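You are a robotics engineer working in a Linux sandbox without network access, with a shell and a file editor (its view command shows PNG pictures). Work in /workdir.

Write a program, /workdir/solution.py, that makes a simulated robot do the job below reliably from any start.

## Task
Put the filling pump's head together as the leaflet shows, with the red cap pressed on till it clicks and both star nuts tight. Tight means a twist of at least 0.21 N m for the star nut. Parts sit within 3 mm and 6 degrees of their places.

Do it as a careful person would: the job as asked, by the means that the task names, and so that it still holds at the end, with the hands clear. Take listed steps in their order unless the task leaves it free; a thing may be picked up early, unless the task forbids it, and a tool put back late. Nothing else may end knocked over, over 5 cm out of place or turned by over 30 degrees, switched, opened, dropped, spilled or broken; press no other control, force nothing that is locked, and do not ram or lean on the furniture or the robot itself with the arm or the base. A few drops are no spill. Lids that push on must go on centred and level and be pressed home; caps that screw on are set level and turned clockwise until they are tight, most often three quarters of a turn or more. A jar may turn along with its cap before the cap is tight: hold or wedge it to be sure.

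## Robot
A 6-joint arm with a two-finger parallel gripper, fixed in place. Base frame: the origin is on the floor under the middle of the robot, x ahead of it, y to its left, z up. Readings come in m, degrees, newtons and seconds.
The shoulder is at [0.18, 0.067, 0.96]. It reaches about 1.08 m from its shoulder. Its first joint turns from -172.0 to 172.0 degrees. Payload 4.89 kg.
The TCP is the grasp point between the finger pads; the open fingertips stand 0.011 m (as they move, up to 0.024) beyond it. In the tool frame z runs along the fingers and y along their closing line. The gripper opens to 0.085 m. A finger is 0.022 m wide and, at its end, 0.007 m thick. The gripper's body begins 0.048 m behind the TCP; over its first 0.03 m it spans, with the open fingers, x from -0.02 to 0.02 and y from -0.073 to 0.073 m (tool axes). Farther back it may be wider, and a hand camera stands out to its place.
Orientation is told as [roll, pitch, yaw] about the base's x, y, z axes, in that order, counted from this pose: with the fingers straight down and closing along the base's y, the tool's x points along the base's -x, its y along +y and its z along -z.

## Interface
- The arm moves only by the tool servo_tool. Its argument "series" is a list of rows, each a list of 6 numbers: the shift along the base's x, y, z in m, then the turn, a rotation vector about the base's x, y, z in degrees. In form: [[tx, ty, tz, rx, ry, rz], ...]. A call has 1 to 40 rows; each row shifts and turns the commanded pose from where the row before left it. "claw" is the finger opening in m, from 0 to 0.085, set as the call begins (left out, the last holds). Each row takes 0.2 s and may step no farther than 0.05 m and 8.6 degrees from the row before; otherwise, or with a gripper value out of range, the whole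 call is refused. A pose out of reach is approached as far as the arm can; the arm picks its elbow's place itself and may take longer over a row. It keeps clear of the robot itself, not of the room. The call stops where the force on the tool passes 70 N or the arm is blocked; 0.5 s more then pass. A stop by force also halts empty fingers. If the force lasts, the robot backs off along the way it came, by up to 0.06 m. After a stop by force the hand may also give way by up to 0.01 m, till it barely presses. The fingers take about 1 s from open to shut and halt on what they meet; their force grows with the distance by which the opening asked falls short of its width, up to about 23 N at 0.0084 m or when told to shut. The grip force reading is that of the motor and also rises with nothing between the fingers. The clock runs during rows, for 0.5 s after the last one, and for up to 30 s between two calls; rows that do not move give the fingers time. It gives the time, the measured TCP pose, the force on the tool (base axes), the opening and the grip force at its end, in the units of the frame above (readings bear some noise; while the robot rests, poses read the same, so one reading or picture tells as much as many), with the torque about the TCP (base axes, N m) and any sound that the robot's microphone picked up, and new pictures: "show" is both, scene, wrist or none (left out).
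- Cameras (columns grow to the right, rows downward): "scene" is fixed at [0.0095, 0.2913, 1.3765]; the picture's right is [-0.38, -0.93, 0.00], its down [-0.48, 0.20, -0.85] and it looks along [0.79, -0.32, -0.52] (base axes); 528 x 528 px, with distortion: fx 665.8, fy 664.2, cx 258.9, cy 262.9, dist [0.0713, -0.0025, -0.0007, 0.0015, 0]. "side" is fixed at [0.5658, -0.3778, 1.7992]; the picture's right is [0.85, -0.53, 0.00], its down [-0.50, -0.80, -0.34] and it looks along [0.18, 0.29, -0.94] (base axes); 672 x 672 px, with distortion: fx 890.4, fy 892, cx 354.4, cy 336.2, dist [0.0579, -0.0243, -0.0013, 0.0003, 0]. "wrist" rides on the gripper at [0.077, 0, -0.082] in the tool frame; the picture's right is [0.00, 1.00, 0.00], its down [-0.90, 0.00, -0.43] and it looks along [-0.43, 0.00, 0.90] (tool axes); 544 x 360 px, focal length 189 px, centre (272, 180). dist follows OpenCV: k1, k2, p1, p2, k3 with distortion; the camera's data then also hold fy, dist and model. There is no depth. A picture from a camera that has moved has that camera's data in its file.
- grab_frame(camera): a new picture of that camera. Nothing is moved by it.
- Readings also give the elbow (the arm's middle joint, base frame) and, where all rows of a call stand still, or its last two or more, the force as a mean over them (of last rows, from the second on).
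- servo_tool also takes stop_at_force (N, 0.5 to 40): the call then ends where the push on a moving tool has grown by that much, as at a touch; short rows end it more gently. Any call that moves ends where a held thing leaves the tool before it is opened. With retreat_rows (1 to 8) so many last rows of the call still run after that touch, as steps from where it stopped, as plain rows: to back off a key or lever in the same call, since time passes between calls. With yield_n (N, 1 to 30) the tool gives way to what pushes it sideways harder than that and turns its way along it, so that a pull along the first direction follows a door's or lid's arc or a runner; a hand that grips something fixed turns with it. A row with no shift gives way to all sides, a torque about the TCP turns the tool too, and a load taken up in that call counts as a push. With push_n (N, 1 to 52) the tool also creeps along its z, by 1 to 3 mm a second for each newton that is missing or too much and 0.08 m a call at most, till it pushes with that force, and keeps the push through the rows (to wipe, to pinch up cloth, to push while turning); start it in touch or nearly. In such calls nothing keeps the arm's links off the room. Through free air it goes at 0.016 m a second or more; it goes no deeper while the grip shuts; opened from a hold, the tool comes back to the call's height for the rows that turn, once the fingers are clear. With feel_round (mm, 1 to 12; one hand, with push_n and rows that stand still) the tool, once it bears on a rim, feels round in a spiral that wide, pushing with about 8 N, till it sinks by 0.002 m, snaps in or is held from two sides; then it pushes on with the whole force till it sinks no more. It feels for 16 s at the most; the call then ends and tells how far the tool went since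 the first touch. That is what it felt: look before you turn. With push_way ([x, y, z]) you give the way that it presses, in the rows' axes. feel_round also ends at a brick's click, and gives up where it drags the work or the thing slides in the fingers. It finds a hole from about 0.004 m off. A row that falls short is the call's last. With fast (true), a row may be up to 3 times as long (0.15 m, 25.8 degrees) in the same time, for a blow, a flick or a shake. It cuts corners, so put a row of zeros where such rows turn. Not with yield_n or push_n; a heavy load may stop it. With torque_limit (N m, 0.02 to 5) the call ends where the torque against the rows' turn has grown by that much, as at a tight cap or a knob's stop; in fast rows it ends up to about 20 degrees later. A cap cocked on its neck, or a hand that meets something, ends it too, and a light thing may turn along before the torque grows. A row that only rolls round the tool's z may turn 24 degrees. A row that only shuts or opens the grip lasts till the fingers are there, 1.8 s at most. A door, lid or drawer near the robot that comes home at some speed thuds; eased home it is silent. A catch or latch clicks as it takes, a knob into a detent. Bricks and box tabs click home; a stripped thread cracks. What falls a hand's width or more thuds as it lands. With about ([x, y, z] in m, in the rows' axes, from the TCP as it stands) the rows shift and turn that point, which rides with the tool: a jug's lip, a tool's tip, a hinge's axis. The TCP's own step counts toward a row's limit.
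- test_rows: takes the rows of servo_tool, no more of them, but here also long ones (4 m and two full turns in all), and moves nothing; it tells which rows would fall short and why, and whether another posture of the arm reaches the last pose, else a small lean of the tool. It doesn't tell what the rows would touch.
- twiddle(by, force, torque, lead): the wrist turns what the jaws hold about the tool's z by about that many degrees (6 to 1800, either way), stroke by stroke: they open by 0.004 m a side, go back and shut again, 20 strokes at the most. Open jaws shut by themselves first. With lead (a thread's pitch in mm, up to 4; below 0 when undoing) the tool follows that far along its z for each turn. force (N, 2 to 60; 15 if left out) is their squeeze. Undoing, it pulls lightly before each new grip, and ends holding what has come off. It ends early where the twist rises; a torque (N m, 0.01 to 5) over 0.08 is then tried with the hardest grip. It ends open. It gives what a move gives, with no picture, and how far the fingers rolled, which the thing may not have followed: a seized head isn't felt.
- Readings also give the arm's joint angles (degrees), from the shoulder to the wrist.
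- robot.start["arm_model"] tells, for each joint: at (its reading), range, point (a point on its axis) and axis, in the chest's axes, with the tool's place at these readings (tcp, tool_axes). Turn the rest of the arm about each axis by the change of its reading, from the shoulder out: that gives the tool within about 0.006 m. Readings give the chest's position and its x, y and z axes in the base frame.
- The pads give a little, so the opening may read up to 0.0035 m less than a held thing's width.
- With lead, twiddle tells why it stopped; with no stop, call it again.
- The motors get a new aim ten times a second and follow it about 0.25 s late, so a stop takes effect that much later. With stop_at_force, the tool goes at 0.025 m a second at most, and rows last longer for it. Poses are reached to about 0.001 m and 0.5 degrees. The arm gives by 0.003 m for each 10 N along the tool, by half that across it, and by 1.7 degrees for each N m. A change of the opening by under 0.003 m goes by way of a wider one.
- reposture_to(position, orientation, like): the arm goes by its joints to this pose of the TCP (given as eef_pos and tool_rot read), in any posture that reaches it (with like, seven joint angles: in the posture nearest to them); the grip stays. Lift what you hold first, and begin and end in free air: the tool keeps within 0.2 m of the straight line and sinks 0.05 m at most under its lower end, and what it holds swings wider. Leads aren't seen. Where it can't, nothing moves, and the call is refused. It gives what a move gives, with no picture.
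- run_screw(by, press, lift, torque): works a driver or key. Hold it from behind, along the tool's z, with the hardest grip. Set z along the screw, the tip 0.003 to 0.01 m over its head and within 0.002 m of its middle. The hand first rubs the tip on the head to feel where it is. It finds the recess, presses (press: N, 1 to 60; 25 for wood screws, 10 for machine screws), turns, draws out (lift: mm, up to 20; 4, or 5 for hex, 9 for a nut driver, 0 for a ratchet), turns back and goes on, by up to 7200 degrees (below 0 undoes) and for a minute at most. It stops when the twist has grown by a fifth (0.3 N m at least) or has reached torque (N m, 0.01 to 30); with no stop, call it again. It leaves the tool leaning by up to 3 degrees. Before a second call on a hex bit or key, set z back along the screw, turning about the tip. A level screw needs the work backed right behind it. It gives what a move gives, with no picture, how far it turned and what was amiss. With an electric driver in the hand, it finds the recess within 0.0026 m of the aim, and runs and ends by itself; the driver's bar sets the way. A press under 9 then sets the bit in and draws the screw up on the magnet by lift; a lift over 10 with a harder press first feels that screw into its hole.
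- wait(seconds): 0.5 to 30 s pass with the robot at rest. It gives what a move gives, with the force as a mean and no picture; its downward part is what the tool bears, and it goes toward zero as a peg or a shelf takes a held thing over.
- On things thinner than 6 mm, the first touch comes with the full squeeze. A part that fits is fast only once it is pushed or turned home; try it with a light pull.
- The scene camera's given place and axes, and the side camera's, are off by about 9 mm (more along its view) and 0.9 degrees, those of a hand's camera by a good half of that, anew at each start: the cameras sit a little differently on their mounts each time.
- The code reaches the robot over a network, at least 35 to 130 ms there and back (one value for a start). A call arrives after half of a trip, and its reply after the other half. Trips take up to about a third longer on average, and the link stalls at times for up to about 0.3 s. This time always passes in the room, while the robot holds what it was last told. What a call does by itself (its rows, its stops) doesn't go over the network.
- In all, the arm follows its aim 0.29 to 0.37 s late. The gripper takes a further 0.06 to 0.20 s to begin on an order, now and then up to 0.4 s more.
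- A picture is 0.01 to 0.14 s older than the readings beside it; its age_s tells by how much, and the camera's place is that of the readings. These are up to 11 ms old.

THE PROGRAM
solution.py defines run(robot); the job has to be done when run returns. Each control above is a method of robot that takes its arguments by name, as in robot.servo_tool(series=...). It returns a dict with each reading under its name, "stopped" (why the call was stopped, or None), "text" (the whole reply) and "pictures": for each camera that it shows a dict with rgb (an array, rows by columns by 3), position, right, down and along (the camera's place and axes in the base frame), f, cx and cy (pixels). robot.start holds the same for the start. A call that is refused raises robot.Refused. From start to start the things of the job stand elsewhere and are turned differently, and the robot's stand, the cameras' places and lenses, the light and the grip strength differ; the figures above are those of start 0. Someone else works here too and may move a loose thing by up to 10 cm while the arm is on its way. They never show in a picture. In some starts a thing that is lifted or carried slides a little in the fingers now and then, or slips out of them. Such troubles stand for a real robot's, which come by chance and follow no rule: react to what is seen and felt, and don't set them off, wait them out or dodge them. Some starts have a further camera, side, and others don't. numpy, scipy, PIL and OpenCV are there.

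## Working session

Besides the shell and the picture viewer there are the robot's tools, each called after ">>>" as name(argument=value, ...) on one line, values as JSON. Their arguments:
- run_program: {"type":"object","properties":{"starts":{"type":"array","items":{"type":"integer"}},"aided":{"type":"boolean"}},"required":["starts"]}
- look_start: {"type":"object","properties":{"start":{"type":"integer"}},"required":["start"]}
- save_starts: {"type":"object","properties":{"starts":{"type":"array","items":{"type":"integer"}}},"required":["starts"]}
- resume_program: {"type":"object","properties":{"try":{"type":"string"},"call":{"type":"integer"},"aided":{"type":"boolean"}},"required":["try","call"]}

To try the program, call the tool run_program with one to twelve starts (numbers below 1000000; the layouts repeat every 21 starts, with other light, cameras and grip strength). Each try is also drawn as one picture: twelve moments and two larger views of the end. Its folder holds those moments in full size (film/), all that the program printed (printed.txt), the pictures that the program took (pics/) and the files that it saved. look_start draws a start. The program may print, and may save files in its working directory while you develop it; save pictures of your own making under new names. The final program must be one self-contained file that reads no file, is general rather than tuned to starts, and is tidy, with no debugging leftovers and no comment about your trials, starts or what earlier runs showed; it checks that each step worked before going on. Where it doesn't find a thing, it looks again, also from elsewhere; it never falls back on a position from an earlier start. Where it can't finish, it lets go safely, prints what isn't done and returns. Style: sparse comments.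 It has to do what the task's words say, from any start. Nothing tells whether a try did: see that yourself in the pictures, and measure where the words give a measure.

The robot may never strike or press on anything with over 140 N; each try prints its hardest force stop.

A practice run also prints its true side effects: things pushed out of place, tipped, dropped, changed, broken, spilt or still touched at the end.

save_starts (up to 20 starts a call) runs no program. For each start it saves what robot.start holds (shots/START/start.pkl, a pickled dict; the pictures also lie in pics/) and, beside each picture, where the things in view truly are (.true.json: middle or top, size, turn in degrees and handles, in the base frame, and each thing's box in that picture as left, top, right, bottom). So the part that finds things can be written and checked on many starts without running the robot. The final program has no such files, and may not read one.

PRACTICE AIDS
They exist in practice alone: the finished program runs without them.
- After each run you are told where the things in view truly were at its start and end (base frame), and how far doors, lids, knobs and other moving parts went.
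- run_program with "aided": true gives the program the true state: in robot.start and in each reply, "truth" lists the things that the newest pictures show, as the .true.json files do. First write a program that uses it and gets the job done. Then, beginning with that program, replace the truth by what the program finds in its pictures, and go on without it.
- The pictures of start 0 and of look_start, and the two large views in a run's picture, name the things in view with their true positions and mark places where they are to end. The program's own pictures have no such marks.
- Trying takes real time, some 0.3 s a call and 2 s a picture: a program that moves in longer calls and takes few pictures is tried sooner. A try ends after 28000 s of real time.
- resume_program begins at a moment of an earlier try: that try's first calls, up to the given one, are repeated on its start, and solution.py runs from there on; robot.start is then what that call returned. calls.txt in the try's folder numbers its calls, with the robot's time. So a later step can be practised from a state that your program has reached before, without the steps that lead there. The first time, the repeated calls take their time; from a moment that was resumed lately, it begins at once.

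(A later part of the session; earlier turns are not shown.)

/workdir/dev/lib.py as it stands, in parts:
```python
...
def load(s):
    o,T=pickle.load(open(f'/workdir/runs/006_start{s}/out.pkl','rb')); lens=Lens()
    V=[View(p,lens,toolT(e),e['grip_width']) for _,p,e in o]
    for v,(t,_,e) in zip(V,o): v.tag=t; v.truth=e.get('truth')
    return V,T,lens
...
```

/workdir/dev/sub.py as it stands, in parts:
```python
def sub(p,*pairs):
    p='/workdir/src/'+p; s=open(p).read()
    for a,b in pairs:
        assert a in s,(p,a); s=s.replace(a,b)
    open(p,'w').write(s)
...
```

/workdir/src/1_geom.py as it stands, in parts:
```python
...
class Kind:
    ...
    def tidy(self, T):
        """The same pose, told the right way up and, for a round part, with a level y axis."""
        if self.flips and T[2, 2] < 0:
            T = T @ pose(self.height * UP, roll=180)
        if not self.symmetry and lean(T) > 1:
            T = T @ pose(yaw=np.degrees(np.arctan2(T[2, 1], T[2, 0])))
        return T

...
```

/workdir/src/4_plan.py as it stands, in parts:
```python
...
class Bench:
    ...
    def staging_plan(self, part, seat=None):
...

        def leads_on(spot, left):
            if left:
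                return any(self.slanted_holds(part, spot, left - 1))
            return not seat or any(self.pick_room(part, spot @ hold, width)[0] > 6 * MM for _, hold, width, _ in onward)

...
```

```bash
cd /workdir && sed -n 1,330p src/5_job.py
```

```text
# ---------------------------------------------------------------- looking

USUAL_BENCH = 0.75


class Eyes:
    """Keeps the picture of the bench true."""

    def __init__(self, arm, bench):
        self.arm, self.bench, self.lens = arm, bench, Lens()
        self.lost = []

    def look(self):
        return View(self.arm.picture(), self.lens, self.arm.T, self.arm.opening)

    def go(self, goal, opening=None):
        """Moves the empty hand, high enough to pass over whatever may have been moved."""
        arm, bench = self.arm, self.bench
        opening = arm.claw if opening is None else opening
        near = norm((goal[:3, 3] - arm.at)[:2]) < 0.02
        floor = 0.0 if near else bench.level + STUD_TOP * MM + 0.04
        if not arm.follow(bench.route(goal, max(opening, arm.opening), floor=floor, margin=0.02), claw=opening):
            arm.rise(0.05)
            raise Setback('the hand met something on its way')

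    def look_at(self, point, swing=0, distance=0.2):
        self.go(self.bench.viewpoint(point, swing, distance))
        return self.look()

    def overview(self, point, level):
        arm, views = self.arm, []
        ahead = pose(yaw=arm.azimuth(point))
        for side in (-0.1, 0.1):
            at = np.r_[point[:2], level + 0.34] + apply(ahead, (-0.04, side, 0))
            goal = arm.within_reach(tool_pose(at, arm.azimuth(at), -15))
            way = [shifted(arm.T, (goal[2, 3] - arm.at[2]) * UP)]
            first, last = (np.arctan2(*(T[:3, 3] - arm.shoulder)[1::-1]) for T in (arm.T, goal))
            for turn in np.arange(0.7, abs(last - first) - 0.3, 0.7) * np.sign(last - first):
                way.append(pose(arm.shoulder, np.degrees(turn)) @ pose(-arm.shoulder) @ way[0])
            if not arm.move(*way, goal, claw=0.085):
                raise Trouble('the arm met something while it looked for the kit')
            views.append(self.look())
        return views

    def likely_places(self):
        """Where the fixed cameras suggest the kit is, and then places all round the robot."""
        fixed = [View(p) for name, p in self.arm.robot.start['pictures'].items() if name != 'wrist']
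        for view in fixed:
            centre = view.on_level(view.centre, USUAL_BENCH)
            for spot in view.spots(SHOE)[:1]:
                yield (view.on_level(spot.mean(0), USUAL_BENCH) + centre) / 2
        for yaw in (0, -45, -90, -135, 45, 90, 135):
            yield self.arm.shoulder + apply(pose(yaw=yaw), (0.7, 0, 0))

    def find_kit(self):
        bench = self.bench
        for place in self.likely_places():
            guard = find_guard(self.overview(place, USUAL_BENCH), USUAL_BENCH)
            trace('place', place, 'guard', guard and guard.score)  #DBG
            if guard is None or guard.score < 0.5:
                continue
            bench.level, aim = guard.T[2, 3], guard.middle
            for _ in range(3):
                views = self.overview(aim, bench.level)
                drive = find_large(views, DRIVE, pose(bench.level * UP), [BRIGHT], 2.5 * MM)
                trace('drive', drive.middle, drive.score)  #DBG
                if drive.score > 0.5 and norm((drive.middle - aim)[:2]) < 0.22:
                    bench.drive = drive
                    return views
                aim = drive.middle if drive.score > 0.5 else aim + 0.12 * unit(aim - self.arm.shoulder)
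        raise Trouble('the kit was not found')

    def find_leaflet(self, views):
        bench = self.bench
        stance = shifted(LEAFLET_STANCE, bench.level * UP)
        leaflet = find_large(views, LEAFLET, stance, [WARM, np.array([1.5, 0.5, -0.5])], 6 * MM, [bench.drive])
        trace('leaflet', leaflet.middle, heading(leaflet.T), leaflet.score)  #DBG
        if leaflet.score > 0.35 and leaflet.distance(bench.drive.T[None, :3, 3])[0] > 0.03:
            bench.leaflet = leaflet

    def lacking(self, kind):
        return kind.count - sum(t.kind is kind for t in self.bench.things)

    def gather(self, views, least=0.55, sure=True):
        """Adds the parts that stand upright in the views and are not known yet."""
        bench = self.bench
        for kind in sorted(PARTS, key=lambda k: -k.radius):
            if self.lacking(kind):
                for part in find_upright(views, kind, bench.level, bench.things):
                    apart = bench.room(apply(part.T, kind.middle[None])) > 0.004
                    if self.lacking(kind) and part.score > least and apart and norm(part.middle - bench.drive.middle) < 0.65:
                        part.sure = sure
                        bench.loose.append(part)
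                        trace('  found', kind.name, part.middle, round(part.score, 2), error(part))  #DBG

    def survey(self):
        arm, bench = self.arm, self.bench
        bench.drive, bench.leaflet, bench.loose = None, None, []
        views = self.find_kit()
        centre = bench.drive.T[:3, 3].copy()
        views += self.overview(centre, bench.level)
        self.find_leaflet(views)
        self.gather(views, 0.5)
        close = []
        for swing, height, tilt in ((0, .23, 0), (-75, .19, -25), (-150, .185, 0), (0, .195, 25), (75, .19, -20), (150, .185, 0)):
            T = tool_pose(centre + height * UP, arm.azimuth(centre) + swing, tilt)
            if arm.reaches(T) and bench.clearance(T, arm.claw) > 0.02:
                self.go(T)
                close.append(self.look())
        rise = calibrate(close, [bench.drive] + bench.loose, self.lens)
        bench.level += rise
        arm.agree_with(close)
        for view in views:
            view.mask_fingers()
        trace('level', bench.level, self.lens.error * 1000, 'drive', rate(close, bench.drive), error(bench.drive))  #DBG
        if rate(close, bench.drive, bench.things) < 0.5:
            raise Setback('the drive is not where it was seen')
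        if bench.leaflet:
            bench.leaflet.T[2, 3] += rise
            fit(views + close, bench.leaflet, bench.things, reaches=(6, 4, 2))
        bench.loose = []
        self.gather(close + views)
        for kind in PARTS:
            while self.lacking(kind) and self.hunt(kind):
                pass
        feet = [t.corners[:, :2] for t in bench.loose + [bench.drive]]
        bench.area = cv2.convexHull(np.vstack(feet).astype(np.float32))[:, 0]

    def lose(self, part, near):
        if part in self.bench.loose:
            self.bench.loose.remove(part)
        self.lost.append((part.kind, near))

    def examine(self, kind, at, first=None):
        """Looks at a place from all sides for a part in any pose; tells whether there is one."""
        bench = self.bench
        swings = (-110, 0, 110) if self.arm.posture(self.arm.T)[2] > 0 else (110, 0, -110)
        views = [self.look_at(at, swing, 0.17 + kind.radius / 2) for swing in swings]
        views = [first] + views if first else views
        part = find_tumbled(views, kind, at, bench.level, bench.things)
        trace('  examine', kind.name, at, '->', part.middle, 'lean %.0f' % lean(part.T), round(part.score, 2), error(part)); snapshot(self, kind, at, views)  #DBG
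        if part.score < 0.5 or any(t.kind is kind and norm(t.middle - part.middle) < 0.008 for t in bench.things):
            return False
        bench.loose.append(part)
        return True

    def hunt(self, kind, near=None):
        """Looks for a missing part, first near a place and then all round the drive."""
        bench, tried = self.bench, []
        centre = bench.drive.T[:3, 3]
        places = [] if near is None else [np.r_[near[:2], bench.level]] * 3
        places += [centre + apply(pose(yaw=self.arm.azimuth(centre) + yaw), (r, 0, 0))
                   for r, yaws in ((0.17, (0, 90, 180, 270)), (0.38, range(30, 360, 60))) for yaw in yaws]
        for i, place in enumerate(places):
            if bench.leaflet and bench.leaflet.distance(place[None] + 0.1 * UP)[0] < 0:
                continue
            view = self.look_at(place, (0, 110, -110)[i % 3], 0.27)
            found = [at for at in suspects(view, kind, bench.level, bench.things)
                     if norm(at - centre) < 0.65 and all(norm(at - other) > 0.015 for other in tried)]
            found = [(find_tumbled([view], kind, at, bench.level, bench.things).score, at)
                     for at in sorted(found, key=lambda at: norm(at - place))[:8]]
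            trace('  hunt', kind.name, place, [(round(float(s), 2), at) for s, at in found], truth_of_kind(kind))  #DBG
            for score, at in sorted(found, key=lambda guess: -guess[0])[:2]:
                if score > 0.4:
                    tried.append(at)
                    if self.examine(kind, at, view):
                        return True
        return False

    def account_for(self, kind):
        """Finds what was lost, and makes sure of the parts of the kind that is needed now."""
        bench = self.bench
        for part in [t for t in bench.loose if t.kind is kind and not t.sure]:
            bench.loose.remove(part)
            if not self.examine(kind, part.middle):
                self.lose(part, part.middle)
        while self.lost:
            lost_kind, near = self.lost.pop()
            if self.lacking(lost_kind):
                self.hunt(lost_kind, near)
        if not any(t.kind is kind for t in bench.loose) and not self.hunt(kind):
            raise Trouble(f'the {kind.name} was not found')

    def confirm(self, view, part):
        """Corrects the part's place from a close view; gives the part up as lost if it is not there."""
        others = [t for t in self.bench.things if t is not part]
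        seen = search(view, part.kind, part.T, others, angles=None if lean(part.T) < 2 else [0])
        trace('  confirm', part.kind.name, (seen.middle - part.middle) * 1000, round(seen.score, 2), error(seen))  #DBG
        if seen.score < min(0.45, 0.7 * part.score):
            self.lose(part, part.middle)
            return False
        turn = wrap(turn_between(part.T, seen.T)[2], part.period) if part.period else 0
        part.T = shifted(turned(part.T, part.kind, turn), seen.middle - part.middle)
        return True

    def refresh(self, view):
        """Notes loose parts that have left their places, and finds them again if they show."""
        bench = self.bench
        for part in list(bench.loose):
            if norm(view.eye - part.middle) < 0.36 and Sight(view, part, bench.things).share > 0.8:
                others = [t for t in bench.things if t is not part]
                if rate([view], part, others) < 0.3 and search(view, part.kind, part.T, others, angles=[0]).score < 0.35:
                    trace('  gone', part.kind.name, part.middle)  #DBG
                    self.lose(part, part.middle)
        self.gather([view], 0.62, sure=False)

    def follow_head(self, views, load=()):
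        """Corrects the place of the drive with all that is on it; tells whether the views bear it out."""
        bench = self.bench
        head, around = [bench.drive] + bench.seated, bench.loose + list(load)

        def support(things):
            sights = [Sight(v, t, things + around).measure(1.5) for v in views for t in things]
            return sum(s.support() for s in sights) / max(sum(s.weight.sum() for s in sights), 20)

        moved = [t.copy() for t in head]
        fit(views, moved[0], moved + around, level_spread(3 * MM, 0.04), reaches=(5, 3, 2, 1.5), riders=moved[1:])
        before, after = support(head), support(moved)
        shift = norm(moved[0].corners - bench.drive.corners).max()
        trace('  head', round(before, 2), round(after, 2), 'shift %.2f' % (shift * 1000), error(moved[0]))  #DBG
        if max(before, after) < 0.33:
            return False
        self.move_head(moved[0], 1.0 if shift > 0.8 * MM and after > before + 0.05 else 0.4)
        return True

    def move_head(self, seen, share=1.0):
        drive = self.bench.drive
        pivot, turn = drive.middle, wrap(heading(seen.T) - heading(drive.T), DRIVE.symmetry)
        step = share * np.r_[seen.middle - pivot, 0, 0, np.radians(turn)]
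        for thing in [drive] + self.bench.seated:
            nudge(thing, step, pivot)

    def find_head(self):
        """Makes sure of the drive's place, and searches for the drive if it has been moved."""
        bench = self.bench
        for _ in range(3):
            views = [self.look_at(bench.drive.middle, swing, 0.22) for swing in (-60, 60)]
            if self.follow_head(views) and self.follow_head(views):
                return
            views = self.overview(bench.drive.middle, bench.level)
            self.move_head(find_large(views, DRIVE, pose(bench.level * UP), [BRIGHT], 2.5 * MM))
        raise Trouble('the drive was not found again')


# ---------------------------------------------------------------- the job

class Job:
    def __init__(self, robot):
        self.arm = Arm(robot)
        self.bench = Bench(self.arm)
        self.eyes = Eyes(self.arm, self.bench)
        self.todo = list(SEATS)
        self.held = self.plan = self.in_hand = self.width = None
        self.head_in_doubt = False

    def run(self):
        self.insist(self.eyes.survey, 3)
        while self.todo:
            trace('==', self.todo[0].name, 't', self.arm.reply['t'])  #DBG
            self.insist(self.install, 10)
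        self.arm.rise(0.1)

    def insist(self, step, attempts):
        for left in reversed(range(attempts)):
            try:
                return step()
            except (Setback, self.arm.robot.Refused) as setback:
                trace('SETBACK', setback)  #DBG
                if not left:
                    raise Trouble(str(setback))
                self.clear_hand()

    def withdraw(self):
        """Lets go of what the hand holds and lifts the hand clear."""
        with suppress(Trouble, self.arm.robot.Refused):
            self.clear_hand()
        with suppress(self.arm.robot.Refused):
            if self.held:
                self.arm.servo([[0, 0, -3 * MM, 0, 0, 0]] * 40, stop_at_force=4)
                self.let_go()
            self.arm.rise(0.1)

    # ---- taking and carrying

    def choose(self, seat):
        bench = self.bench
        parts = sorted((t for t in bench.loose if t.kind is seat.kind),
                       key=lambda t: norm(t.middle - bench.drive.middle))
        for planner, part in product((bench.direct_plan, bench.staging_plan, bench.clearing_plan), parts):
            plan = planner(part, seat)
            if plan:
                return plan
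            if bench.drive.distance(part.corners).min() < 0.06 and part.middle[2] > bench.level + 0.05:
                plan = bench.staging_plan(part, seat)
                if plan:
                    return plan
        self.eyes.lose(parts[0], parts[0].middle)
        raise Setback(f'there is no way to take the {seat.kind.name} where it lies')

    def take(self, plan):
        """Looks closely at the part and takes it; tells whether it was still where the plan had it."""
        arm, bench, eyes, part = self.arm, self.bench, self.eyes, plan.part
        planned, above = part.T, part.T @ plan.hold
        top = max(part.corners[:, 2].max() + 0.02, bench.level + 0.07)
        rise = top - apply(above, fingertips(plan.opening))[:, 2].min()
        above = shifted(above, way_in(above) * rise / way_in(above)[2])
        trace('  plan', part.kind.name, 'direct' if plan.spot is None else ('stage', plan.spot[:3, 3], round(lean(plan.spot)), round(lean(plan.spot @ plan.hold @ FINGERS_DOWN))), 'lean %.0f' % lean(above @ FINGERS_DOWN), 'roll %.0f' % arm.posture(above)[2], 'w %.0f' % (plan.width * 1000), 'room %.1f' % (bench.clearance(part.T @ plan.hold, plan.opening, part) * 1000))  #DBG
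        eyes.go(arm.within_reach(above), plan.opening)
        view = eyes.look()
        there = eyes.confirm(view, part)
        eyes.refresh(view)
        if not there or part not in bench.loose:
            return False
        if norm((part.T - planned)[:3, 3]) > 0.01 or norm(turn_between(planned, part.T)) > 10:
            return False
        if bench.clearance(part.T @ plan.hold, plan.opening, part) < 0.5 * MM:
            return False
        self.grasp(plan)
        return True

    def grasp(self, plan):
        arm, part = self.arm, plan.part
        goal = part.T @ plan.hold
        way = way_in(goal)
        over = arm.within_reach(shifted(goal, way * (arm.at[2] - goal[2, 3]) / way[2]))
        if not arm.move(over, shifted(goal, 0.003 * way), step=0.006, stop_at_force=6):
            arm.move(over)
            self.eyes.lose(part, part.middle)
```

```bash
cd /workdir && sed -n 330,700p src/5_job.py
```

```text
            self.eyes.lose(part, part.middle)
            raise Setback(f'the fingers met something beside the {part.kind.name}')
        arm.settle(goal)
        arm.grip(0)
        trace('  grasp', (goal[:3, 3] - arm.at) * 1000, 'w %.1f' % (arm.opening * 1000), arm.force)  #DBG
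        if not -5 * MM < arm.opening - plan.width < 3.5 * MM:
            arm.grip(plan.opening)
            arm.move(over, step=0.015)
            self.eyes.lose(part, part.middle)
            raise Setback(f'the {part.kind.name} did not come between the fingers')
        self.bench.loose.remove(part)
        self.held, self.plan, self.width, self.in_hand = part, plan, arm.opening, inv(arm.T) @ part.T
        self.in_hand[1, 3] = inv(plan.hold)[1, 3]

    def still_held(self):
        arm, part = self.arm, self.held
        if arm.opening < self.width - 5 * MM or 'left the tool' in (arm.reply['stopped'] or ''):
            self.held = None
            self.eyes.lose(part, arm.at)
            arm.grip(self.width + RELEASE)
            raise Setback(f'the {part.kind.name} slipped out of the fingers')
        part.T = arm.T @ self.in_hand

    def carry(self, T):
        """Carries the held part to a pose, as low as the things on the way allow."""
        kind = self.held.kind
        load = apply(self.in_hand, np.vstack([kind.hull[::2], kind.hull[::2] * (0.5, 0.5, 1)]))
        arrived = self.arm.follow(self.bench.route(T @ inv(self.in_hand), self.width, load))
        self.still_held()
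        if not arrived:
            self.arm.rise(0.03)
            raise Setback(f'the {kind.name} met something on its way')

    def let_go(self, play=RELEASE, lift=0.06):
        part, self.held = self.held, None
        self.arm.grip(max(self.arm.opening, self.width + play))
        self.arm.rise(lift)
        return part

    def set_down(self, spot):
        self.carry(shifted(spot, 0.018 * UP))
        self.arm.servo([[0, 0, -1.5 * MM, 0, 0, 0]] * 30, stop_at_force=4)
        self.still_held()
        trace('  set down', (self.held.T - spot)[:3, 3] * 1000, self.arm.reply['stopped'][:20])  #DBG
        as_planned = abs(self.held.T[2, 3] - spot[2, 3]) < 3 * MM
        part = self.let_go(12 * MM)
        part.T = part.kind.tidy(part.kind.resting(spot, np.r_[part.middle[:2], self.bench.level]))
        part.sure = as_planned and lean(part.T) < 1
        self.bench.loose.append(part)

    def clear_hand(self):
        """Sets what the hand still holds on a free spot."""
        bench, part = self.bench, self.held
        for _ in range(3):
            if self.held:
                with suppress(Setback):
                    self.still_held()
                    stance = np.eye(4) if self.plan.spot is None else self.plan.spot
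                    own = heading(self.arm.T) - heading(stance @ self.plan.hold)
                    spots = [part.kind.resting(pose(yaw=own + yaw) @ stance, at)
                             for at in bench.free_spots(part) for yaw in (0, 45, -45, 90, -90, 135, -135)]
                    rooms = [min(bench.pick_room(part, T @ inv(self.in_hand), self.width)[0], 0.01) for T in spots]
                    if max(rooms, default=0) > 0:
                        self.set_down(spots[np.argmax(rooms)])
        if self.held:
            raise Trouble(f'the {part.kind.name} could not be set down')

    # ---- seating

    def measure_hold(self, view):
        """Finds how the part really sits in the fingers."""
        arm, part = self.arm, self.held
        axes, expected = arm.T[:3, :3], part.T.copy()
        fit([view], part, spread=[1.5 * MM, MM, 0.2 * MM, 0.003, 0.006, 0.03], axes=axes)
        slid = (part.T - expected)[:3, 3] @ axes
        trace('  hold', slid * 1000, turn_between(expected, part.T) @ axes, round(part.score, 2), 'true', held_error(Thing(part.kind, expected), arm))  #DBG
        if part.score < 0.5 or abs(slid[0]) > 1.2 * MM:
            trials = []
            for pitch in (0, -10, 10, -20, 20):
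                for down in (0, 4 * MM, 8 * MM, -4 * MM):
                    trial = Thing(part.kind, shifted(expected, down * axes[:, 2]))
                    nudge(trial, np.r_[0, 0, 0, np.radians(pitch) * axes[:, 1]], trial.middle)
                    score, shift = Sight(view, trial).best_shift(12)
                    trial.T = shifted(trial.T, view.on_level(view.project(trial.middle) + shift, trial.middle[2]) - trial.middle)
                    trials.append((score, trial))
            trials = [fit([view], t, spread=[3 * MM, MM, 3 * MM, 0.005, 0.1, 0.05], axes=axes)
                      for _, t in sorted(trials, key=lambda trial: -trial[0])[:4]]
            best = max(trials, key=lambda t: t.score)
            part.T, part.score = best.T, best.score
            trace('  SLID', (part.T - expected)[:3, 3] @ axes * 1000, turn_between(expected, part.T) @ axes, round(part.score, 2))  #DBG
            if part.score < 0.45:
                part.T = expected
                raise Setback(f'the {part.kind.name} does not sit in the fingers as it should')
        self.in_hand = inv(arm.T) @ part.T

    def height_over(self, place):
        self.still_held()
        return self.held.T[2, 3] - place[2, 3]

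    def lower(self, seat, place, force=7):
        """Lowers the part, slowly where it may meet something; returns how high over its seat it stays."""
        height, rows = self.height_over(place), []
        marks = [h for h in (seat.entry, seat.catch, THREAD_END * MM + self.bench.level - place[2, 3], 0.0) if h is not None]
        marks += [THREAD * MM] * (seat.kind is NUT)
        while height > -3 * MM and len(rows) < 40:
            step = 1.2 * MM if any(-2.5 * MM < height - h < 4.5 * MM for h in marks) else 4 * MM
            rows.append([0, 0, -step, 0, 0, 0])
            height -= step
        self.arm.servo(rows, stop_at_force=force)
        trace('  lower %.1f' % (self.height_over(place) * 1000), 'off', (self.held.T - place)[:2, 3] * 1000, self.arm.force, bool(self.arm.reply['stopped']), self.arm.reply.get('heard'))  #DBG
        return self.height_over(place)

    def feel(self, place, radius):
        self.arm.servo([STILL] * 3, push_n=8, feel_round=radius)
        trace('  feel %.1f' % (self.height_over(place) * 1000), 'off', (self.held.T - place)[:2, 3] * 1000, self.arm.force, self.arm.reply['t'], self.arm.reply['stopped'], [l for l in self.arm.reply['text'].split('\n') if 'felt' in l or 'feel' in l])  #DBG
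        return self.height_over(place)

    def slide_on(self, seat, place, enough=2 * MM):
        """Slides the part down its peg, feeling round or turning it a little where it does not go."""
        arm, turns = self.arm, [2.5, -2.5, 5, -5, 7.5, -7.5]
        arm.settle(shifted(place, (seat.entry + 2.5 * MM) * UP) @ inv(self.in_hand))
        height, stuck = self.lower(seat, place), 0
        while height > enough:
            before = height
            if stuck and seat.catch and abs(height - seat.catch) < 4 * MM and turns:
                pivot, T = apply(self.held.T, seat.pivot), shifted(self.held.T, 2.5 * MM * UP)
                turn = pose(pivot, turns.pop(0) + wrap(heading(place) - heading(T))) @ pose(-pivot)
                arm.settle(turn @ T @ inv(self.in_hand))
                height = self.lower(seat, place)
            elif stuck < 2:
                height = self.feel(place, 2.5 + 2 * stuck)
            else:
                arm.rise(seat.entry - height + 0.01)
                raise Setback(f'{seat.name} does not go down its peg')
            stuck = stuck + 1 if height > before - 2 * MM else 0

    def press_home(self):
        """Presses the held cap on until it clicks."""
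        arm = self.arm
        for force in (12, 18):
            if 'snap' not in arm.heard:
                arm.servo([[0, 0, -0.7 * MM, 0, 0, 0]] * 16, stop_at_force=force)
                trace('  press', force, arm.force, arm.reply['stopped'], arm.heard.split())  #DBG

    def press_with_fingertips(self, place):
        arm = self.arm
        T = tool_pose(place[:3, 3] + (CAP.height + tip_reach(0) + 8 * MM) * UP, arm.azimuth(place[:3, 3]))
        self.eyes.go(shifted(T, 0.03 * UP), 0.0)
        arm.move(T, step=0.006, stop_at_force=8)
        arm.settle(T)
        arm.servo([[0, 0, -0.8 * MM, 0, 0, 0]] * 30, stop_at_force=30)
        proud = arm.at[2] - T[2, 3] + 8 * MM
        trace('  fingertips', proud * 1000, arm.heard.split())  #DBG
        arm.rise(0.05, claw=0.04)
        if 'snap' not in arm.heard and proud > 0.8 * MM:
            raise Trouble('the red cap does not click')

    def lying_in_place(self):
        """A seat of the present step on which a loose part has come to lie by itself, and that part."""
        kind = self.todo[0].kind
        for seat, part in product(self.todo, self.bench.loose):
            if seat.kind is kind and part.kind is kind:
                off = inv(self.bench.place_of(seat)) @ part.T
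                height = {CAP: 4.5 * MM, NUT: (THREAD + 3) * MM}.get(kind, 2.5 * MM)
                turn = 0 if kind in (NUT, CAP, ROLLER) else wrap(heading(off), kind.symmetry)
                if norm(off[:2, 3]) < 3 * MM and off[2, 3] < height and lean(off) < 7 and abs(turn) < 5:
                    return seat, part
        return None

    def install(self):
        """Takes the next part, by way of free spots if its pose calls for that, and seats it."""
        eyes, seat = self.eyes, self.todo[0]
        if self.head_in_doubt:
            eyes.find_head()
        for _ in range(10):
            eyes.account_for(seat.kind)
            in_place = self.lying_in_place()
            if in_place:
                return self.finish_in_place(*in_place)
            plan = self.choose(seat)
            if self.take(plan):
                if plan.spot is None:
                    return self.put_on(seat, pose(yaw=plan.turn))
                self.set_down(plan.spot)
        raise Trouble(f'the {seat.kind.name} could not be taken')

    def put_on(self, seat, turn):
        arm, bench, eyes = self.arm, self.bench, self.eyes
        self.carry(shifted(bench.place_of(seat) @ turn, (seat.entry + 0.012) * UP))
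        view = eyes.look()
        self.measure_hold(view)
        self.head_in_doubt = not eyes.follow_head([view], [self.held]) and not self.head_in_doubt
        if self.head_in_doubt:
            raise Setback('the drive is not where it was')
        place, arm.heard = bench.place_of(seat) @ turn, ''
        self.slide_on(seat, place, {CAP: 3.5 * MM, NUT: (THREAD + 2) * MM}.get(seat.kind, 2 * MM))
        if seat.kind is CAP:
            self.press_home()
        if seat.kind is NUT:
            self.screw_down(seat, place, THREAD * MM)
        part = self.let_go(lift=max(0.04, bench.level + STUD_TOP * MM + 0.04 - arm.at[2]))
        if seat.kind is CAP and 'snap' not in arm.heard:
            self.press_with_fingertips(place)
        self.inspect(seat, part, place)

    def finish_in_place(self, seat, part):
        arm, place = self.arm, self.bench.place_of(seat)
        trace('  IN PLACE', seat.name, (part.T - place)[:3, 3] * 1000)  #DBG
        self.bench.loose.remove(part)
        if seat.kind is CAP:
            self.press_with_fingertips(place)
        if seat.kind is NUT:
            yaw = arm.azimuth(part.middle)
            T = pose(place[:3, 3], yaw + wrap(heading(part.T) - yaw, NUT.symmetry)) @ NUT_HOLD
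            self.eyes.go(shifted(T, 0.04 * UP), NUT_WIDTH + 14 * MM)
            self.held, self.width = part, NUT_WIDTH
            self.screw_down(seat, place, 0.0, max(0.0, part.T[2, 3] - place[2, 3]))
            self.let_go(lift=0.04)
        part.T = pose(place[:3, 3], heading(part.T))
        self.bench.seated.append(part)
        self.todo.remove(seat)

    def centre_on_nut(self, place, height):
        """Puts the open fingers level around the nut, with room left for the wrist to roll."""
        arm = self.arm
        turn = 60 * np.ceil(max(0, arm.posture(arm.T)[2] - 60) / 60)
        T = pose(place[:3, 3] + height * UP, heading(arm.T) + turn) @ NUT_HOLD
        if turn or norm(T[:3, 3] - arm.at) > 0.01:
            arm.move(T, step=0.006, stop_at_force=8)
        arm.settle(T, 0.5 * MM)

    def screw_down(self, seat, place, travel, height=None):
        """Runs the nut down its thread, by `travel` at least, and tightens it."""
        arm, gone = self.arm, 0.0
        if height is not None:
            self.centre_on_nut(place, height)
        for _ in range(8):
            reply = arm.note(arm.robot.twiddle(by=720, lead=PITCH, torque=0.3))
            gone += PITCH * MM * abs(reply['fingers rolled']) / 360
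            trace('  twiddle', (arm.at - place[:3, 3]) * 1000, [reply.get(k) for k in ('t', 'stopped', 'fingers rolled', 'strokes', 'heard')])  #DBG
            if 'nothing' in (reply['stopped'] or ''):
                self.eyes.lose(self.let_go(), place[:3, 3])
                raise Setback(f'{seat.name} fell off its stud')
            self.centre_on_nut(place, max(0.0, (height or travel) - gone))
            if reply['stopped'] and self.tighten() >= 0.26 and gone > travel - 2 * MM:
                return
        self.let_go()
        raise Trouble(f'{seat.name} does not get tight')

    def tighten(self):
        """Turns the nut on slowly with the hardest grip; returns the twist that it bore."""
        arm, twists, openings = self.arm, [0.0, 0.0], []
        arm.grip(0)
        for _ in range(32):
            arm.servo([[0, 0, 0, 0, 0, -2.5], STILL])
            twists.append(arm.torque[2])
            openings.append(arm.opening)
            riding_over = min(openings) < NUT_WIDTH + MM and arm.opening > min(openings) + 1.2 * MM
            if np.median(twists[-3:]) > 0.36 or riding_over:
                break
        twist = max(np.median(twists[i:i + 3]) for i in range(len(twists) - 2))
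        trace('  tighten', twist, np.array(twists[2:]), np.array(openings) * 1000, arm.heard.split())  #DBG
        arm.grip(NUT_WIDTH + 14 * MM)
        return twist

    def inspect(self, seat, part, place):
        """Checks that the part sits where it belongs, and takes note of how the head stands now."""
        arm, bench, eyes = self.arm, self.bench, self.eyes
        views = [eyes.look()]
        if seat.kind is ROTOR:
            eyes.go(tool_pose(arm.at, heading(arm.T) + 80 * np.sign(arm.posture(arm.T)[2])))
            views.append(eyes.look())
        part.T = place
        if seat.kind is NUT:
            part.T = pose(place[:3, 3], heading(search(views[0], NUT, place, bench.things, 2 * MM).T))
        bench.seated.append(part)
        self.head_in_doubt = not eyes.follow_head(views)
        fit(views, part, bench.things, level_spread(MM, 0.1))
        if seat.kind is ROLLER:
            fit(views, bench.seated[0], bench.things, level_spread(0.4 * MM, 0.05), riders=bench.seated[1:])
        off = inv(bench.place_of(seat)) @ part.T
        trace('  inspect', off[:3, 3] * 1000, round(wrap(heading(off), seat.kind.symmetry or 1), 1), round(part.score, 2), error(part))  #DBG
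        eyes.refresh(views[0])
        if part.score < 0.45 or norm(off[:2, 3]) > 2.5 * MM:
            bench.seated.remove(part)
            eyes.lose(part, part.middle)
            raise Setback(f'{seat.name} does not show in its place')
        self.todo.remove(seat)


def run(robot):
    robot = spy(robot)  #DBG
    job = Job(robot)
    try:
        job.run()
    except Trouble as trouble:
        job.withdraw()
        print(f'Stopped, as {trouble}. Not done:', ', '.join(seat.name for seat in job.todo))
    dump(job)  #DBG
```

```bash
cd /workdir && cat dev/hooks.py dev/lib.py dev/e2.py dev/e3.py dev/sum.py dev/sub.py; ls runs | tail -30
```

```text
import pickle as _pk, time as _tm
np.set_printoptions(suppress=True, linewidth=250, precision=2)
_NAMES = {'pump drive': DRIVE, 'pump rotor': ROTOR, 'pump roller': ROLLER, 'rotor disc': DISC, 'retaining cap': CAP, 'track shoe': SHOE, 'rotor guard': GUARD, 'star nut': NUT}
_S = dict(log=None, out=[], truth=[], last={}, n=0, snaps=[])
def trace(*a):
    if _S['log'] is None: _S['log'] = open('log.txt', 'w')
    print('[%d|%d]' % (_S['n'], len(_S['out']) - 1), *a, file=_S['log'], flush=True)
def truth_of(name): return [(t['centre'], t['yaw'], t['tilt']) for t in _S['truth'] if t['name'] == name]
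def _near(thing):
    c = [t for t in _S['truth'] if _NAMES.get(t['name']) is thing.kind]
    return min(c, key=lambda t: norm(t['centre'] - thing.middle)) if c else None
def error(thing):
    t = _near(thing)
    return '' if t is None else 'err %s %.0f tilt %d' % (((thing.middle - t['centre']) * 1000).round(1), wrap(heading(thing.T) - t['yaw'], thing.kind.symmetry or 1), t['tilt'])
def held_error(thing, arm):
    t = _near(thing)
    return '' if t is None else '%s tilt %d' % (((t['centre'] - thing.middle) @ arm.T[:3, :3] * 1000).round(1), t['tilt'])
class spy:
    def __init__(s, r): s.r = r; s.start = r.start; s.Refused = r.Refused; _S['last'] = r.start
    def __getattr__(s, name):
        def call(**k):
            d = getattr(s.r, name)(**k); _S['n'] += 1
            if d.get('truth'): _S['truth'] = d['truth']
            if name == 'grab_frame':
                _S['out'].append((d['pictures'][k['camera']], {q: _S['last'].get(q) for q in ('eef_pos', 'tool_rot', 'grip_width', 't')}, d.get('truth')))
            else:
                _S['last'] = d
                if d.get('stopped') and 'changed by as much' not in d['stopped'] or d.get('heard'): trace('    !', name, d['t'], d.get('stopped'), d.get('heard'), d['eef_pos'], d['grip_width'], d['contact_force'])
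            return d
        return call
def dump(job):
    b = job.bench
    _pk.dump(dict(pics=_S['out'], lens=job.eyes.lens.error, level=b.level, things=[(t.kind.name, t.T) for t in b.things], area=b.area, snaps=_S['snaps']), open('out.pkl', 'wb'))
    trace('END t', job.arm.reply['t'], 'cpu %.0f' % _tm.process_time(), 'left', [s.name for s in job.todo])

def truth_of_kind(kind): return [(t['centre'], t['tilt']) for t in _S['truth'] if _NAMES.get(t['name']) is kind]
_look = Eyes.look
def _look2(self):
    v = _look(self); v.index = len(_S['out']) - 1; return v
Eyes.look = _look2
def snapshot(eyes, kind, at, views):
    _S['snaps'].append(dict(kind=kind.name, at=at, views=[v.index for v in views], things=[(t.kind.name, t.T.copy()) for t in eyes.bench.things]))
_run = Job.run
def _run2(self):
    try: _run(self)
    except Trouble: raise
    except Exception:
        import traceback; trace('CRASH', traceback.format_exc()); dump(self); raise
Job.run = _run2
_carry = Job.carry
def _carry2(self, T):
    arm = self.arm
    rng = _S.setdefault('rng', np.random.default_rng(int(abs(self.bench.drive.middle[0]) * 100) + DROP_SEED))
    done = _S.setdefault('dropped', set())
    if DROP_P and self.plan.spot is None and self.todo[0].name not in done:
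        done.add(self.todo[0].name)
        if rng.random() < DROP_P:
            load = apply(self.in_hand, self.held.kind.hull[::2])
            P = self.bench.route(T @ inv(self.in_hand), self.width, load)
            k = int(rng.integers(3, max(4, len(P) - DROP_END)))
            if rng.random() < DROP_TILT:
                k = max(3, k // 3)
                arm.follow(P[:k]); arm.rise(0.07)
                arm.move(arm.within_reach(arm.T @ pose(pitch=rng.uniform(-25, 50), roll=rng.uniform(-25, 25))))
                arm.follow([arm.T] * 2, claw=self.width + 0.02)
            else:
                arm.follow(P[:k]); arm.follow(P[k:k + 4], claw=self.width + 0.02)
            trace('INJECTED', self.held.kind.name, k, len(P), arm.at)
            arm.grip(0); self.still_held()
    _carry(self, T)
Job.carry = _carry2
DROP_P, DROP_SEED, DROP_TILT, DROP_END = 0, 0, 0, 0
import pickle,glob,sys,time,json,os
exec(''.join(open(f).read() for f in sorted(glob.glob('/workdir/src/[1-9]*.py'))))
NAMES={'pump drive':DRIVE,'pump rotor':ROTOR,'pump roller':ROLLER,'rotor disc':DISC,'retaining cap':CAP,'track shoe':SHOE,'rotor guard':GUARD,'star nut':NUT}
STARTS=(0,1,3,5,7,10,11,14,17,18,19,20)
def toolT(e):
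    r,p,y=e['tool_rot']; return pose(e['eef_pos'],y,p,r)@FINGERS_DOWN
def truth_things(T):
    out=[]
    for t in T:
        if t['name'] in NAMES:
            P=pose([*t['centre'][:2],.74],t['yaw'])
            if t['name']=='track shoe': P=P@pose((.007,0,0))
            out.append(Thing(NAMES[t['name']],P))
    return out
def load(s):
    o,T=pickle.load(open(f'/workdir/runs/006_start{s}/out.pkl','rb')); lens=Lens()
    V=[View(p,lens,toolT(e),e['grip_width']) for _,p,e in o]
    for v,(t,_,e) in zip(V,o): v.tag=t; v.truth=e.get('truth')
    return V,T,lens
def draw(v,things,box=None,Z=2,mask=True):
    x,y,w,h=box or (0,0,*v.size); im=v.rgb.copy()
    im=cv2.resize(im[y:y+h,x:x+w],None,fx=Z,fy=Z,interpolation=cv2.INTER_CUBIC)
    if mask:
        m=cv2.resize(v.blocked[y:y+h,x:x+w],None,fx=Z,fy=Z,interpolation=cv2.INTER_NEAREST); im[cv2.morphologyEx(m,cv2.MORPH_GRADIENT,np.ones((2,2)))>0]=(0,255,255)
    for t in things:
        s=Sight(v,t,things).measure(1.5); ok=s.strength*np.exp(-(s.residuals()/.8)**2)>.4
        for a,o in zip(s.pixels,ok): cv2.circle(im,tuple(int(i) for i in ((a-[x,y]+.5)*Z-.5).round()),1,(255,0,255) if o else (0,255,0),-1)
    return im
def save(rows,name='/workdir/v.png'):
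    R=[np.hstack(r) for r in rows]; W=max(r.shape[1] for r in R)
    cv2.imwrite(name,np.vstack([np.pad(r,((0,0),(0,W-r.shape[1]),(0,0))) for r in R])[:,:,::-1])
np.set_printoptions(suppress=True,linewidth=200,precision=2)
KINDS={k.name:k for k in PARTS+[DRIVE,LEAFLET]}
def loadrun(r):
    D=pickle.load(open(glob.glob(f'/workdir/runs/{r}/out.pkl')[0],'rb')); lens=Lens(); lens.adjust(D['lens'])
    V=[View(p,lens,toolT(e),e['grip_width']) for p,e,_ in D['pics']]
    for v,(p,e,t) in zip(V,D['pics']): v.truth=t; v.t=e['t']; v.age=p.get('age_s')
    return V,[Thing(KINDS[n],T) for n,T in D['things']],D
def fakebench(r):
    V,th,D=loadrun(r); s=int(r.split('start')[1])
    class R: start=pickle.load(open(f'/workdir/shots/{s%21}/start.pkl','rb'))
    a=Arm(R); b=Bench(a); b.level=D['level']; b.area=D['area']
    for t in th:
        if t.kind is DRIVE: b.drive=t
        elif t.kind is LEAFLET: b.leaflet=t
        elif t.T[2,3]>b.level+.05: b.seated.append(t)
        else: b.loose.append(t)
    return V,a,b
exec(open('/workdir/dev/lib.py').read())
V,a,b=fakebench('013_start11')
a.attains=lambda T: True
def show(p): 
    if not p: return None
    return (p.part.kind.name, 'direct' if p.spot is None else (p.spot[:3,3], round(lean(p.spot)), regrips_needed(p.part.kind,p.spot)), 'slant', round(lean(p.part.T@p.hold@FINGERS_DOWN)), None if p.spot is None else round(lean(p.spot@p.hold@FINGERS_DOWN)), 'w',round(p.width*1e3))
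for part in [t for t in b.loose if t.kind is SHOE]:
    t=time.time(); print(show(b.direct_plan(part,SEATS[7])), show(b.staging_plan(part,SEATS[7])), time.time()-t)
b.seated=b.seated[:1]
for kind,seat in ((ROTOR,0),(ROLLER,1),(DISC,5),(CAP,6),(SHOE,7),(GUARD,9),(NUT,10)):
    for pr in ((90,0),(-90,0),(0,90),(180,0),(112,0),(35,0)):
        part=Thing(kind,kind.tidy(kind.resting(pose(yaw=40,pitch=pr[0],roll=pr[1]),np.array([0.42,-0.47,b.level]))))
        b.loose.append(part); out=[]; t=time.time()
        for i in range(4):
            p=b.direct_plan(part,SEATS[seat]) or b.staging_plan(part,SEATS[seat]); out.append(show(p) and show(p)[1:])
            if not p or p.spot is None: break
            part.T=kind.tidy(p.spot)
        b.loose.remove(part)
        print(kind.name,pr,'%.1fs'%(time.time()-t),[o and (o[0] if o[0]=='direct' else o[0][2],o[2],o[3],o[5]) for o in out])
exec(open('/workdir/dev/lib.py').read())
V,a,b=fakebench('013_start11')
part=[t for t in b.loose if t.kind is SHOE][0]; print(part.middle, heading(part.T), norm((part.middle-a.shoulder)[:2]), a.azimuth(part.middle))
for p in PINCHES[SHOE]:
    for tilt in range(-60,61,6):
        T=part.T@p.frame@pad_pose(*p.shape,tilt,0,0)[0]
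        sp,_,roll,_=a.posture(T)
        if sp>-0.01 and T[2,2]<-0.49: print(p.shape,round(heading(p.frame)),tilt,round(sp,3),round(roll),round(a.posture(shifted(T,.08*UP))[0],3),round(b.clearance(T,p.width+.012,part),4))
print()
p=PINCHES[SHOE][3]
for tilt in (36,42,48):
    T=part.T@p.frame@pad_pose(*p.shape,tilt,0,0)[0]
    pts,extra=hand_points(.07); P=apply(T,pts); L=a.posture(T)[3]
    print(tilt,[(t.kind.name,round(float((t.distance(P)-extra).min()),4), round(float(t.distance(L).min()-.06),4), t.distance(L).argmin()) for t in b.things if min((t.distance(P)-extra).min(),t.distance(L).min()-.06)<0.006], (P[:,2]-extra).min()-b.level, L[:,2].min()-b.level)
print(L, a.side_step,a.wrist_step,a.hand_length,a.stretch)
import sys,glob,re
for d in sorted(glob.glob(f'/workdir/runs/{sys.argv[1]}_*'),key=lambda d:int(d.split('start')[1])):
    try: L=open(d+'/log.txt').read().split('\n')
    except Exception: print(d,'no log'); continue
    print('##',d.split('/')[-1],open(d+'/printed.txt').read().strip()[-300:])
    for l in L:
        if re.search(sys.argv[2] if len(sys.argv)>2 else 'SETBACK|DROP|SLID|END|gone|fingertips|crack',l): print('   ',l[:230])
def sub(p,*pairs):
    p='/workdir/src/'+p; s=open(p).read()
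    for a,b in pairs:
        assert a in s,(p,a); s=s.replace(a,b)
    open(p,'w').write(s)
def between(p,a,b,new):
    p='/workdir/src/'+p; s=open(p).read(); i=s.index(a); j=s.index(b,i+1) if b else len(s)
    open(p,'w').write(s[:i]+new+s[j:])
006_start17
006_start18
006_start19
006_start20
006_start3
006_start5
006_start7
007_start5
008_start9
009_start17
009_start2
009_start9
010_start2
011_start17
011_start9
012_start17
012_start9
013_start0
013_start1
013_start10
013_start11
013_start12
013_start13
013_start3
013_start4
013_start5
013_start6
013_start7
013_start8
014_start9
```

```bash
cd /workdir && python - <<'E'
exec(open('dev/sub.py').read())
sub('4_plan.py',("""        def leads_on(spot, left):
            if left:""","""        def leads_on(spot, left):
            spot = kind.tidy(spot)
            if left:"""))
E
time python dev/e3.py; ls shots/11/pics; grep -n "shoe" runs/013_start11/log.txt | head -40
```

```text
[ 0.5  -0.94  0.77] 82.10423234045041 1.0428477377815992 -72.2775689357122
(0.058, 0.028, 0.002) 0 -60 0.01 -162 0.02 -0.0505
(0.058, 0.028, 0.002) 0 -54 0.012 -160 0.019 -0.0493
(0.058, 0.028, 0.002) 0 -48 0.01 -158 0.015 -0.056
(0.058, 0.028, 0.002) 0 -42 0.004 -156 0.006 -0.0405
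(0.058, 0.028, 0.002) 0 -36 -0.006 -155 -0.006 -0.0154
(0.058, 0.028, 0.002) 180 36 -0.006 25 -0.006 -0.0154
(0.058, 0.028, 0.002) 180 42 0.004 24 0.006 -0.0405
(0.058, 0.028, 0.002) 180 48 0.01 22 0.015 -0.056
(0.058, 0.028, 0.002) 180 54 0.012 20 0.019 -0.0493
(0.058, 0.028, 0.002) 180 60 0.01 18 0.02 -0.0505
(0.058, 0.014, 0.002) 0 -60 0.012 -162 0.021 -0.0505
(0.058, 0.014, 0.002) 0 -54 0.014 -160 0.02 -0.0493
(0.058, 0.014, 0.002) 0 -48 0.011 -158 0.015 -0.0539
(0.058, 0.014, 0.002) 0 -42 0.005 -156 0.005 -0.0274
(0.058, 0.014, 0.002) 0 -36 -0.005 -155 -0.007 -0.0019
(0.058, 0.014, 0.002) 180 36 -0.005 25 -0.007 -0.0019
(0.058, 0.014, 0.002) 180 42 0.005 24 0.005 -0.0274
(0.058, 0.014, 0.002) 180 48 0.011 22 0.015 -0.0539
(0.058, 0.014, 0.002) 180 54 0.014 20 0.02 -0.0493
(0.058, 0.014, 0.002) 180 60 0.012 18 0.021 -0.0505

36 [('pump drive', 0.0542, -0.0019, np.int64(4))] 0.03653577895663673 0.1984361338510947
42 [('pump drive', 0.044, -0.0274, np.int64(5))] 0.03555912237322567 0.17338101346331036
48 [('pump drive', 0.0406, -0.0539, np.int64(5)), ('rotor', 0.0996, -0.006, np.int64(4)), ('roller', 0.098, -0.0017, np.int64(4)), ('rotor disc', 0.0929, -0.0099, np.int64(4)), ('red cap', 0.105, -0.0089, np.int64(4))] 0.022290606626398146 0.14658744619610342
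[[ 0.53 -0.75  0.96]
 [ 0.52 -0.73  0.93]
 [ 0.51 -0.71  0.91]
 [ 0.5  -0.68  0.89]
 [ 0.47 -0.7   0.89]
 [ 0.44 -0.71  0.89]
 [ 0.41 -0.72  0.89]
 [ 0.38 -0.74  0.89]
 [ 0.36 -0.69  0.89]
 [ 0.34 -0.64  0.9 ]
 [ 0.31 -0.59  0.9 ]
 [ 0.29 -0.54  0.91]
 [ 0.27 -0.49  0.91]] 0.13397219999999999 0.10003802680633264 0.24200994 0.8170457197654377
000_scene.json
000_scene.png
000_scene.true.json
000_side.json
000_side.png
000_side.true.json
000_wrist.json
000_wrist.png
000_wrist.true.json
5:[12|5]   found track shoe [ 0.45 -0.85  0.76] 0.81 err [-0.5  1.2 -9. ] 1 tilt 0
6:[12|5]   found track shoe [ 0.5  -0.94  0.76] 0.76 err [-0.  -0.2 -9. ] 1 tilt 0
18:[24|11]   found track shoe [ 0.45 -0.85  0.77] 0.82 err [ 0.6  0.4 -0.4] 0 tilt 0
19:[24|11]   found track shoe [ 0.5  -0.94  0.77] 0.73 err [ 0.4 -0.2 -0.4] 1 tilt 0
93:[132|33] == shoe 1 t 269.2
95:[134|34]   confirm track shoe [ 0.1  0.1 -0. ] 0.92 err [ 0.7  0.5 -0.4] 0 tilt 0
99:[144|35]   confirm track shoe [ 0.17 -0.26 -0.  ] 0.76 err [ 0.8  0.7 -0.4] 0 tilt 0
103:[153|36]   confirm track shoe [ 0.6   0.43 -0.  ] 0.73 err [ 1.2  0.8 -0.4] 0 tilt 0
107:[165|37]   confirm track shoe [ 0.24 -0.04 -0.  ] 0.77 err [ 0.9 -0.2 -0.4] 0 tilt 0
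111:[175|38]   confirm track shoe [-0.29  0.75 -0.  ] 0.75 err [ 0.4  0.6 -0.4] -0 tilt 0
115:[187|39]   confirm track shoe [ 0.16  0.35 -0.  ] 0.74 err [ 0.7  0.2 -0.4] 0 tilt 0
119:[197|40]   confirm track shoe [ 0.35 -0.25 -0.  ] 0.83 err [ 0.6 -0.4 -0.4] 0 tilt 0
123:[207|41]   confirm track shoe [ 0.22  0.11 -0.  ] 0.77 err [ 1.  -0.4 -0.4] 0 tilt 0
126:[214|41] SETBACK the track shoe could not be taken
127:[214|41] == shoe 1 t 424.9
129:[216|42]   confirm track shoe [ 0.55  0.24 -0.  ] 0.75 err [ 1.3  0.5 -0.4] 0 tilt 0
133:[228|43]   confirm track shoe [ 0.27 -0.01 -0.  ] 0.74 err [ 1.1  0.1 -0.4] 0 tilt 0
137:[237|44]   confirm track shoe [ 0.15  0.58 -0.  ] 0.78 err [ 0.5  0.3 -0.4] 0 tilt 0
141:[247|45]   confirm track shoe [ 0.41  0.29 -0.  ] 0.78 err [ 1.3 -0.2 -0.4] -0 tilt 0
145:[256|46]   confirm track shoe [ 0.23 -0.37 -0.  ] 0.79 err [ 0.6 -0.2 -0.4] 0 tilt 0
149:[268|47]   confirm track shoe [ 0.06  0.18 -0.  ] 0.78 err [ 0.9 -0.4 -0.4] 0 tilt 0
153:[278|48]   confirm track shoe [ 0.74  0.3  -0.  ] 0.73 err [ 1.1 -0.3 -0.4] -0 tilt 0
157:[287|49]   confirm track shoe [ 0.5   0.31 -0.  ] 0.77 err [ 0.6  0.  -0.4] 0 tilt 0
160:[295|49] SETBACK the track shoe could not be taken
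161:[295|49] == shoe 1 t 576.5
163:[297|50]   confirm track shoe [ 0.26  0.32 -0.  ] 0.79 err [ 0.6  0.4 -0.4] -0 tilt 0
167:[306|51]   confirm track shoe [-0.02  0.17 -0.  ] 0.75 err [ 0.9  0.  -0.4] 0 tilt 0
171:[315|52]   confirm track shoe [ 0.53 -0.2  -0.  ] 0.77 err [ 1.5  0.6 -0.4] 0 tilt 0
175:[324|53]   confirm track shoe [ 0.48 -0.06 -0.  ] 0.78 err [ 1.4  0.1 -0.4] -0 tilt 0
179:[333|54]   confirm track shoe [-0.02  0.44 -0.  ] 0.73 err [ 0.3  0.5 -0.4] 0 tilt 0
183:[344|55]   confirm track shoe [ 0.48 -0.33 -0.  ] 0.74 err [ 1.3 -0.3 -0.4] -0 tilt 0
187:[353|56]   confirm track shoe [ 0.11  0.02 -0.  ] 0.77 err [ 0.8  0.  -0.4] 0 tilt 0
191:[362|57]   confirm track shoe [ 0.09  0.18 -0.  ] 0.82 err [ 1.   0.9 -0.4] 0 tilt 0
194:[369|57] SETBACK the track shoe could not be taken
195:[369|57] == shoe 1 t 718.6
197:[371|58]   confirm track shoe [ 0.47 -0.15 -0.  ] 0.76 err [ 0.9 -0.1 -0.4] 0 tilt 0
201:[380|59]   confirm track shoe [ 0.55 -0.   -0.  ] 0.75 err [ 1.4 -0.2 -0.4] -0 tilt 0
205:[389|60]   confirm track shoe [ 0.49 -0.42 -0.  ] 0.77 err [ 0.7  0.2 -0.4] -0 tilt 0
209:[398|61]   confirm track shoe [ 0.23  0.24 -0.  ] 0.76 err [ 0.9  0.1 -0.4] 0 tilt 0
213:[408|62]   confirm track shoe [ 0.17  0.36 -0.  ] 0.72 err [ 0.9  0.3 -0.4] 0 tilt 0
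real	0m0.856s
user	0m0.900s
sys	0m0.147s
```

```bash
cd /workdir && ls runs/013_start11 runs/013_start11/film | head -50; python - <<'E'
import json,glob
for s in range(21):
    f=glob.glob(f'/workdir/shots/{s}/pics/*scene*.true.json')
    d=json.load(open(f[0]))
    if s==0: print(type(d), str(d)[:600])
E
```

```text
runs/013_start11:
calls.txt
film
film.png
log.txt
out.pkl
pics
printed.txt
solution.py

runs/013_start11/film:
00_0s.png
01_44s.png
02_110s.png
03_154s.png
04_222s.png
05_351s.png
06_482s.png
07_738s.png
08_863s.png
09_1014s.png
10_1254s.png
11_1457s.png
<class 'dict'> {'time_s': 0.0, 'things': [{'name': 'pump drive', 'centre': [0.831, -0.019, 0.811], 'size': [0.17, 0.12, 0.142], 'yaw': -132.0, 'tilt': 0, 'foot_top_z': [0.74, 0.882], 'box': [178, 243, 305, 360]}, {'name': 'pump rotor', 'centre': [0.59, 0.22, 0.759], 'size': [0.058, 0.058, 0.038], 'yaw': -128.0, 'tilt': 0, 'foot_top_z': [0.74, 0.778], 'box': [106, 449, 157, 506]}, {'name': 'pump roller', 'centre': [0.974, -0.142, 0.75], 'size': [0.018, 0.018, 0.02], 'yaw': 127.0, 'tilt': 0, 'foot_top_z': [0.74, 0.76], 'box': [272, 261, 283, 276]}, {'name': 'pump roller', 'centre': [0.603, 0.055, 0.75], 'size'
```

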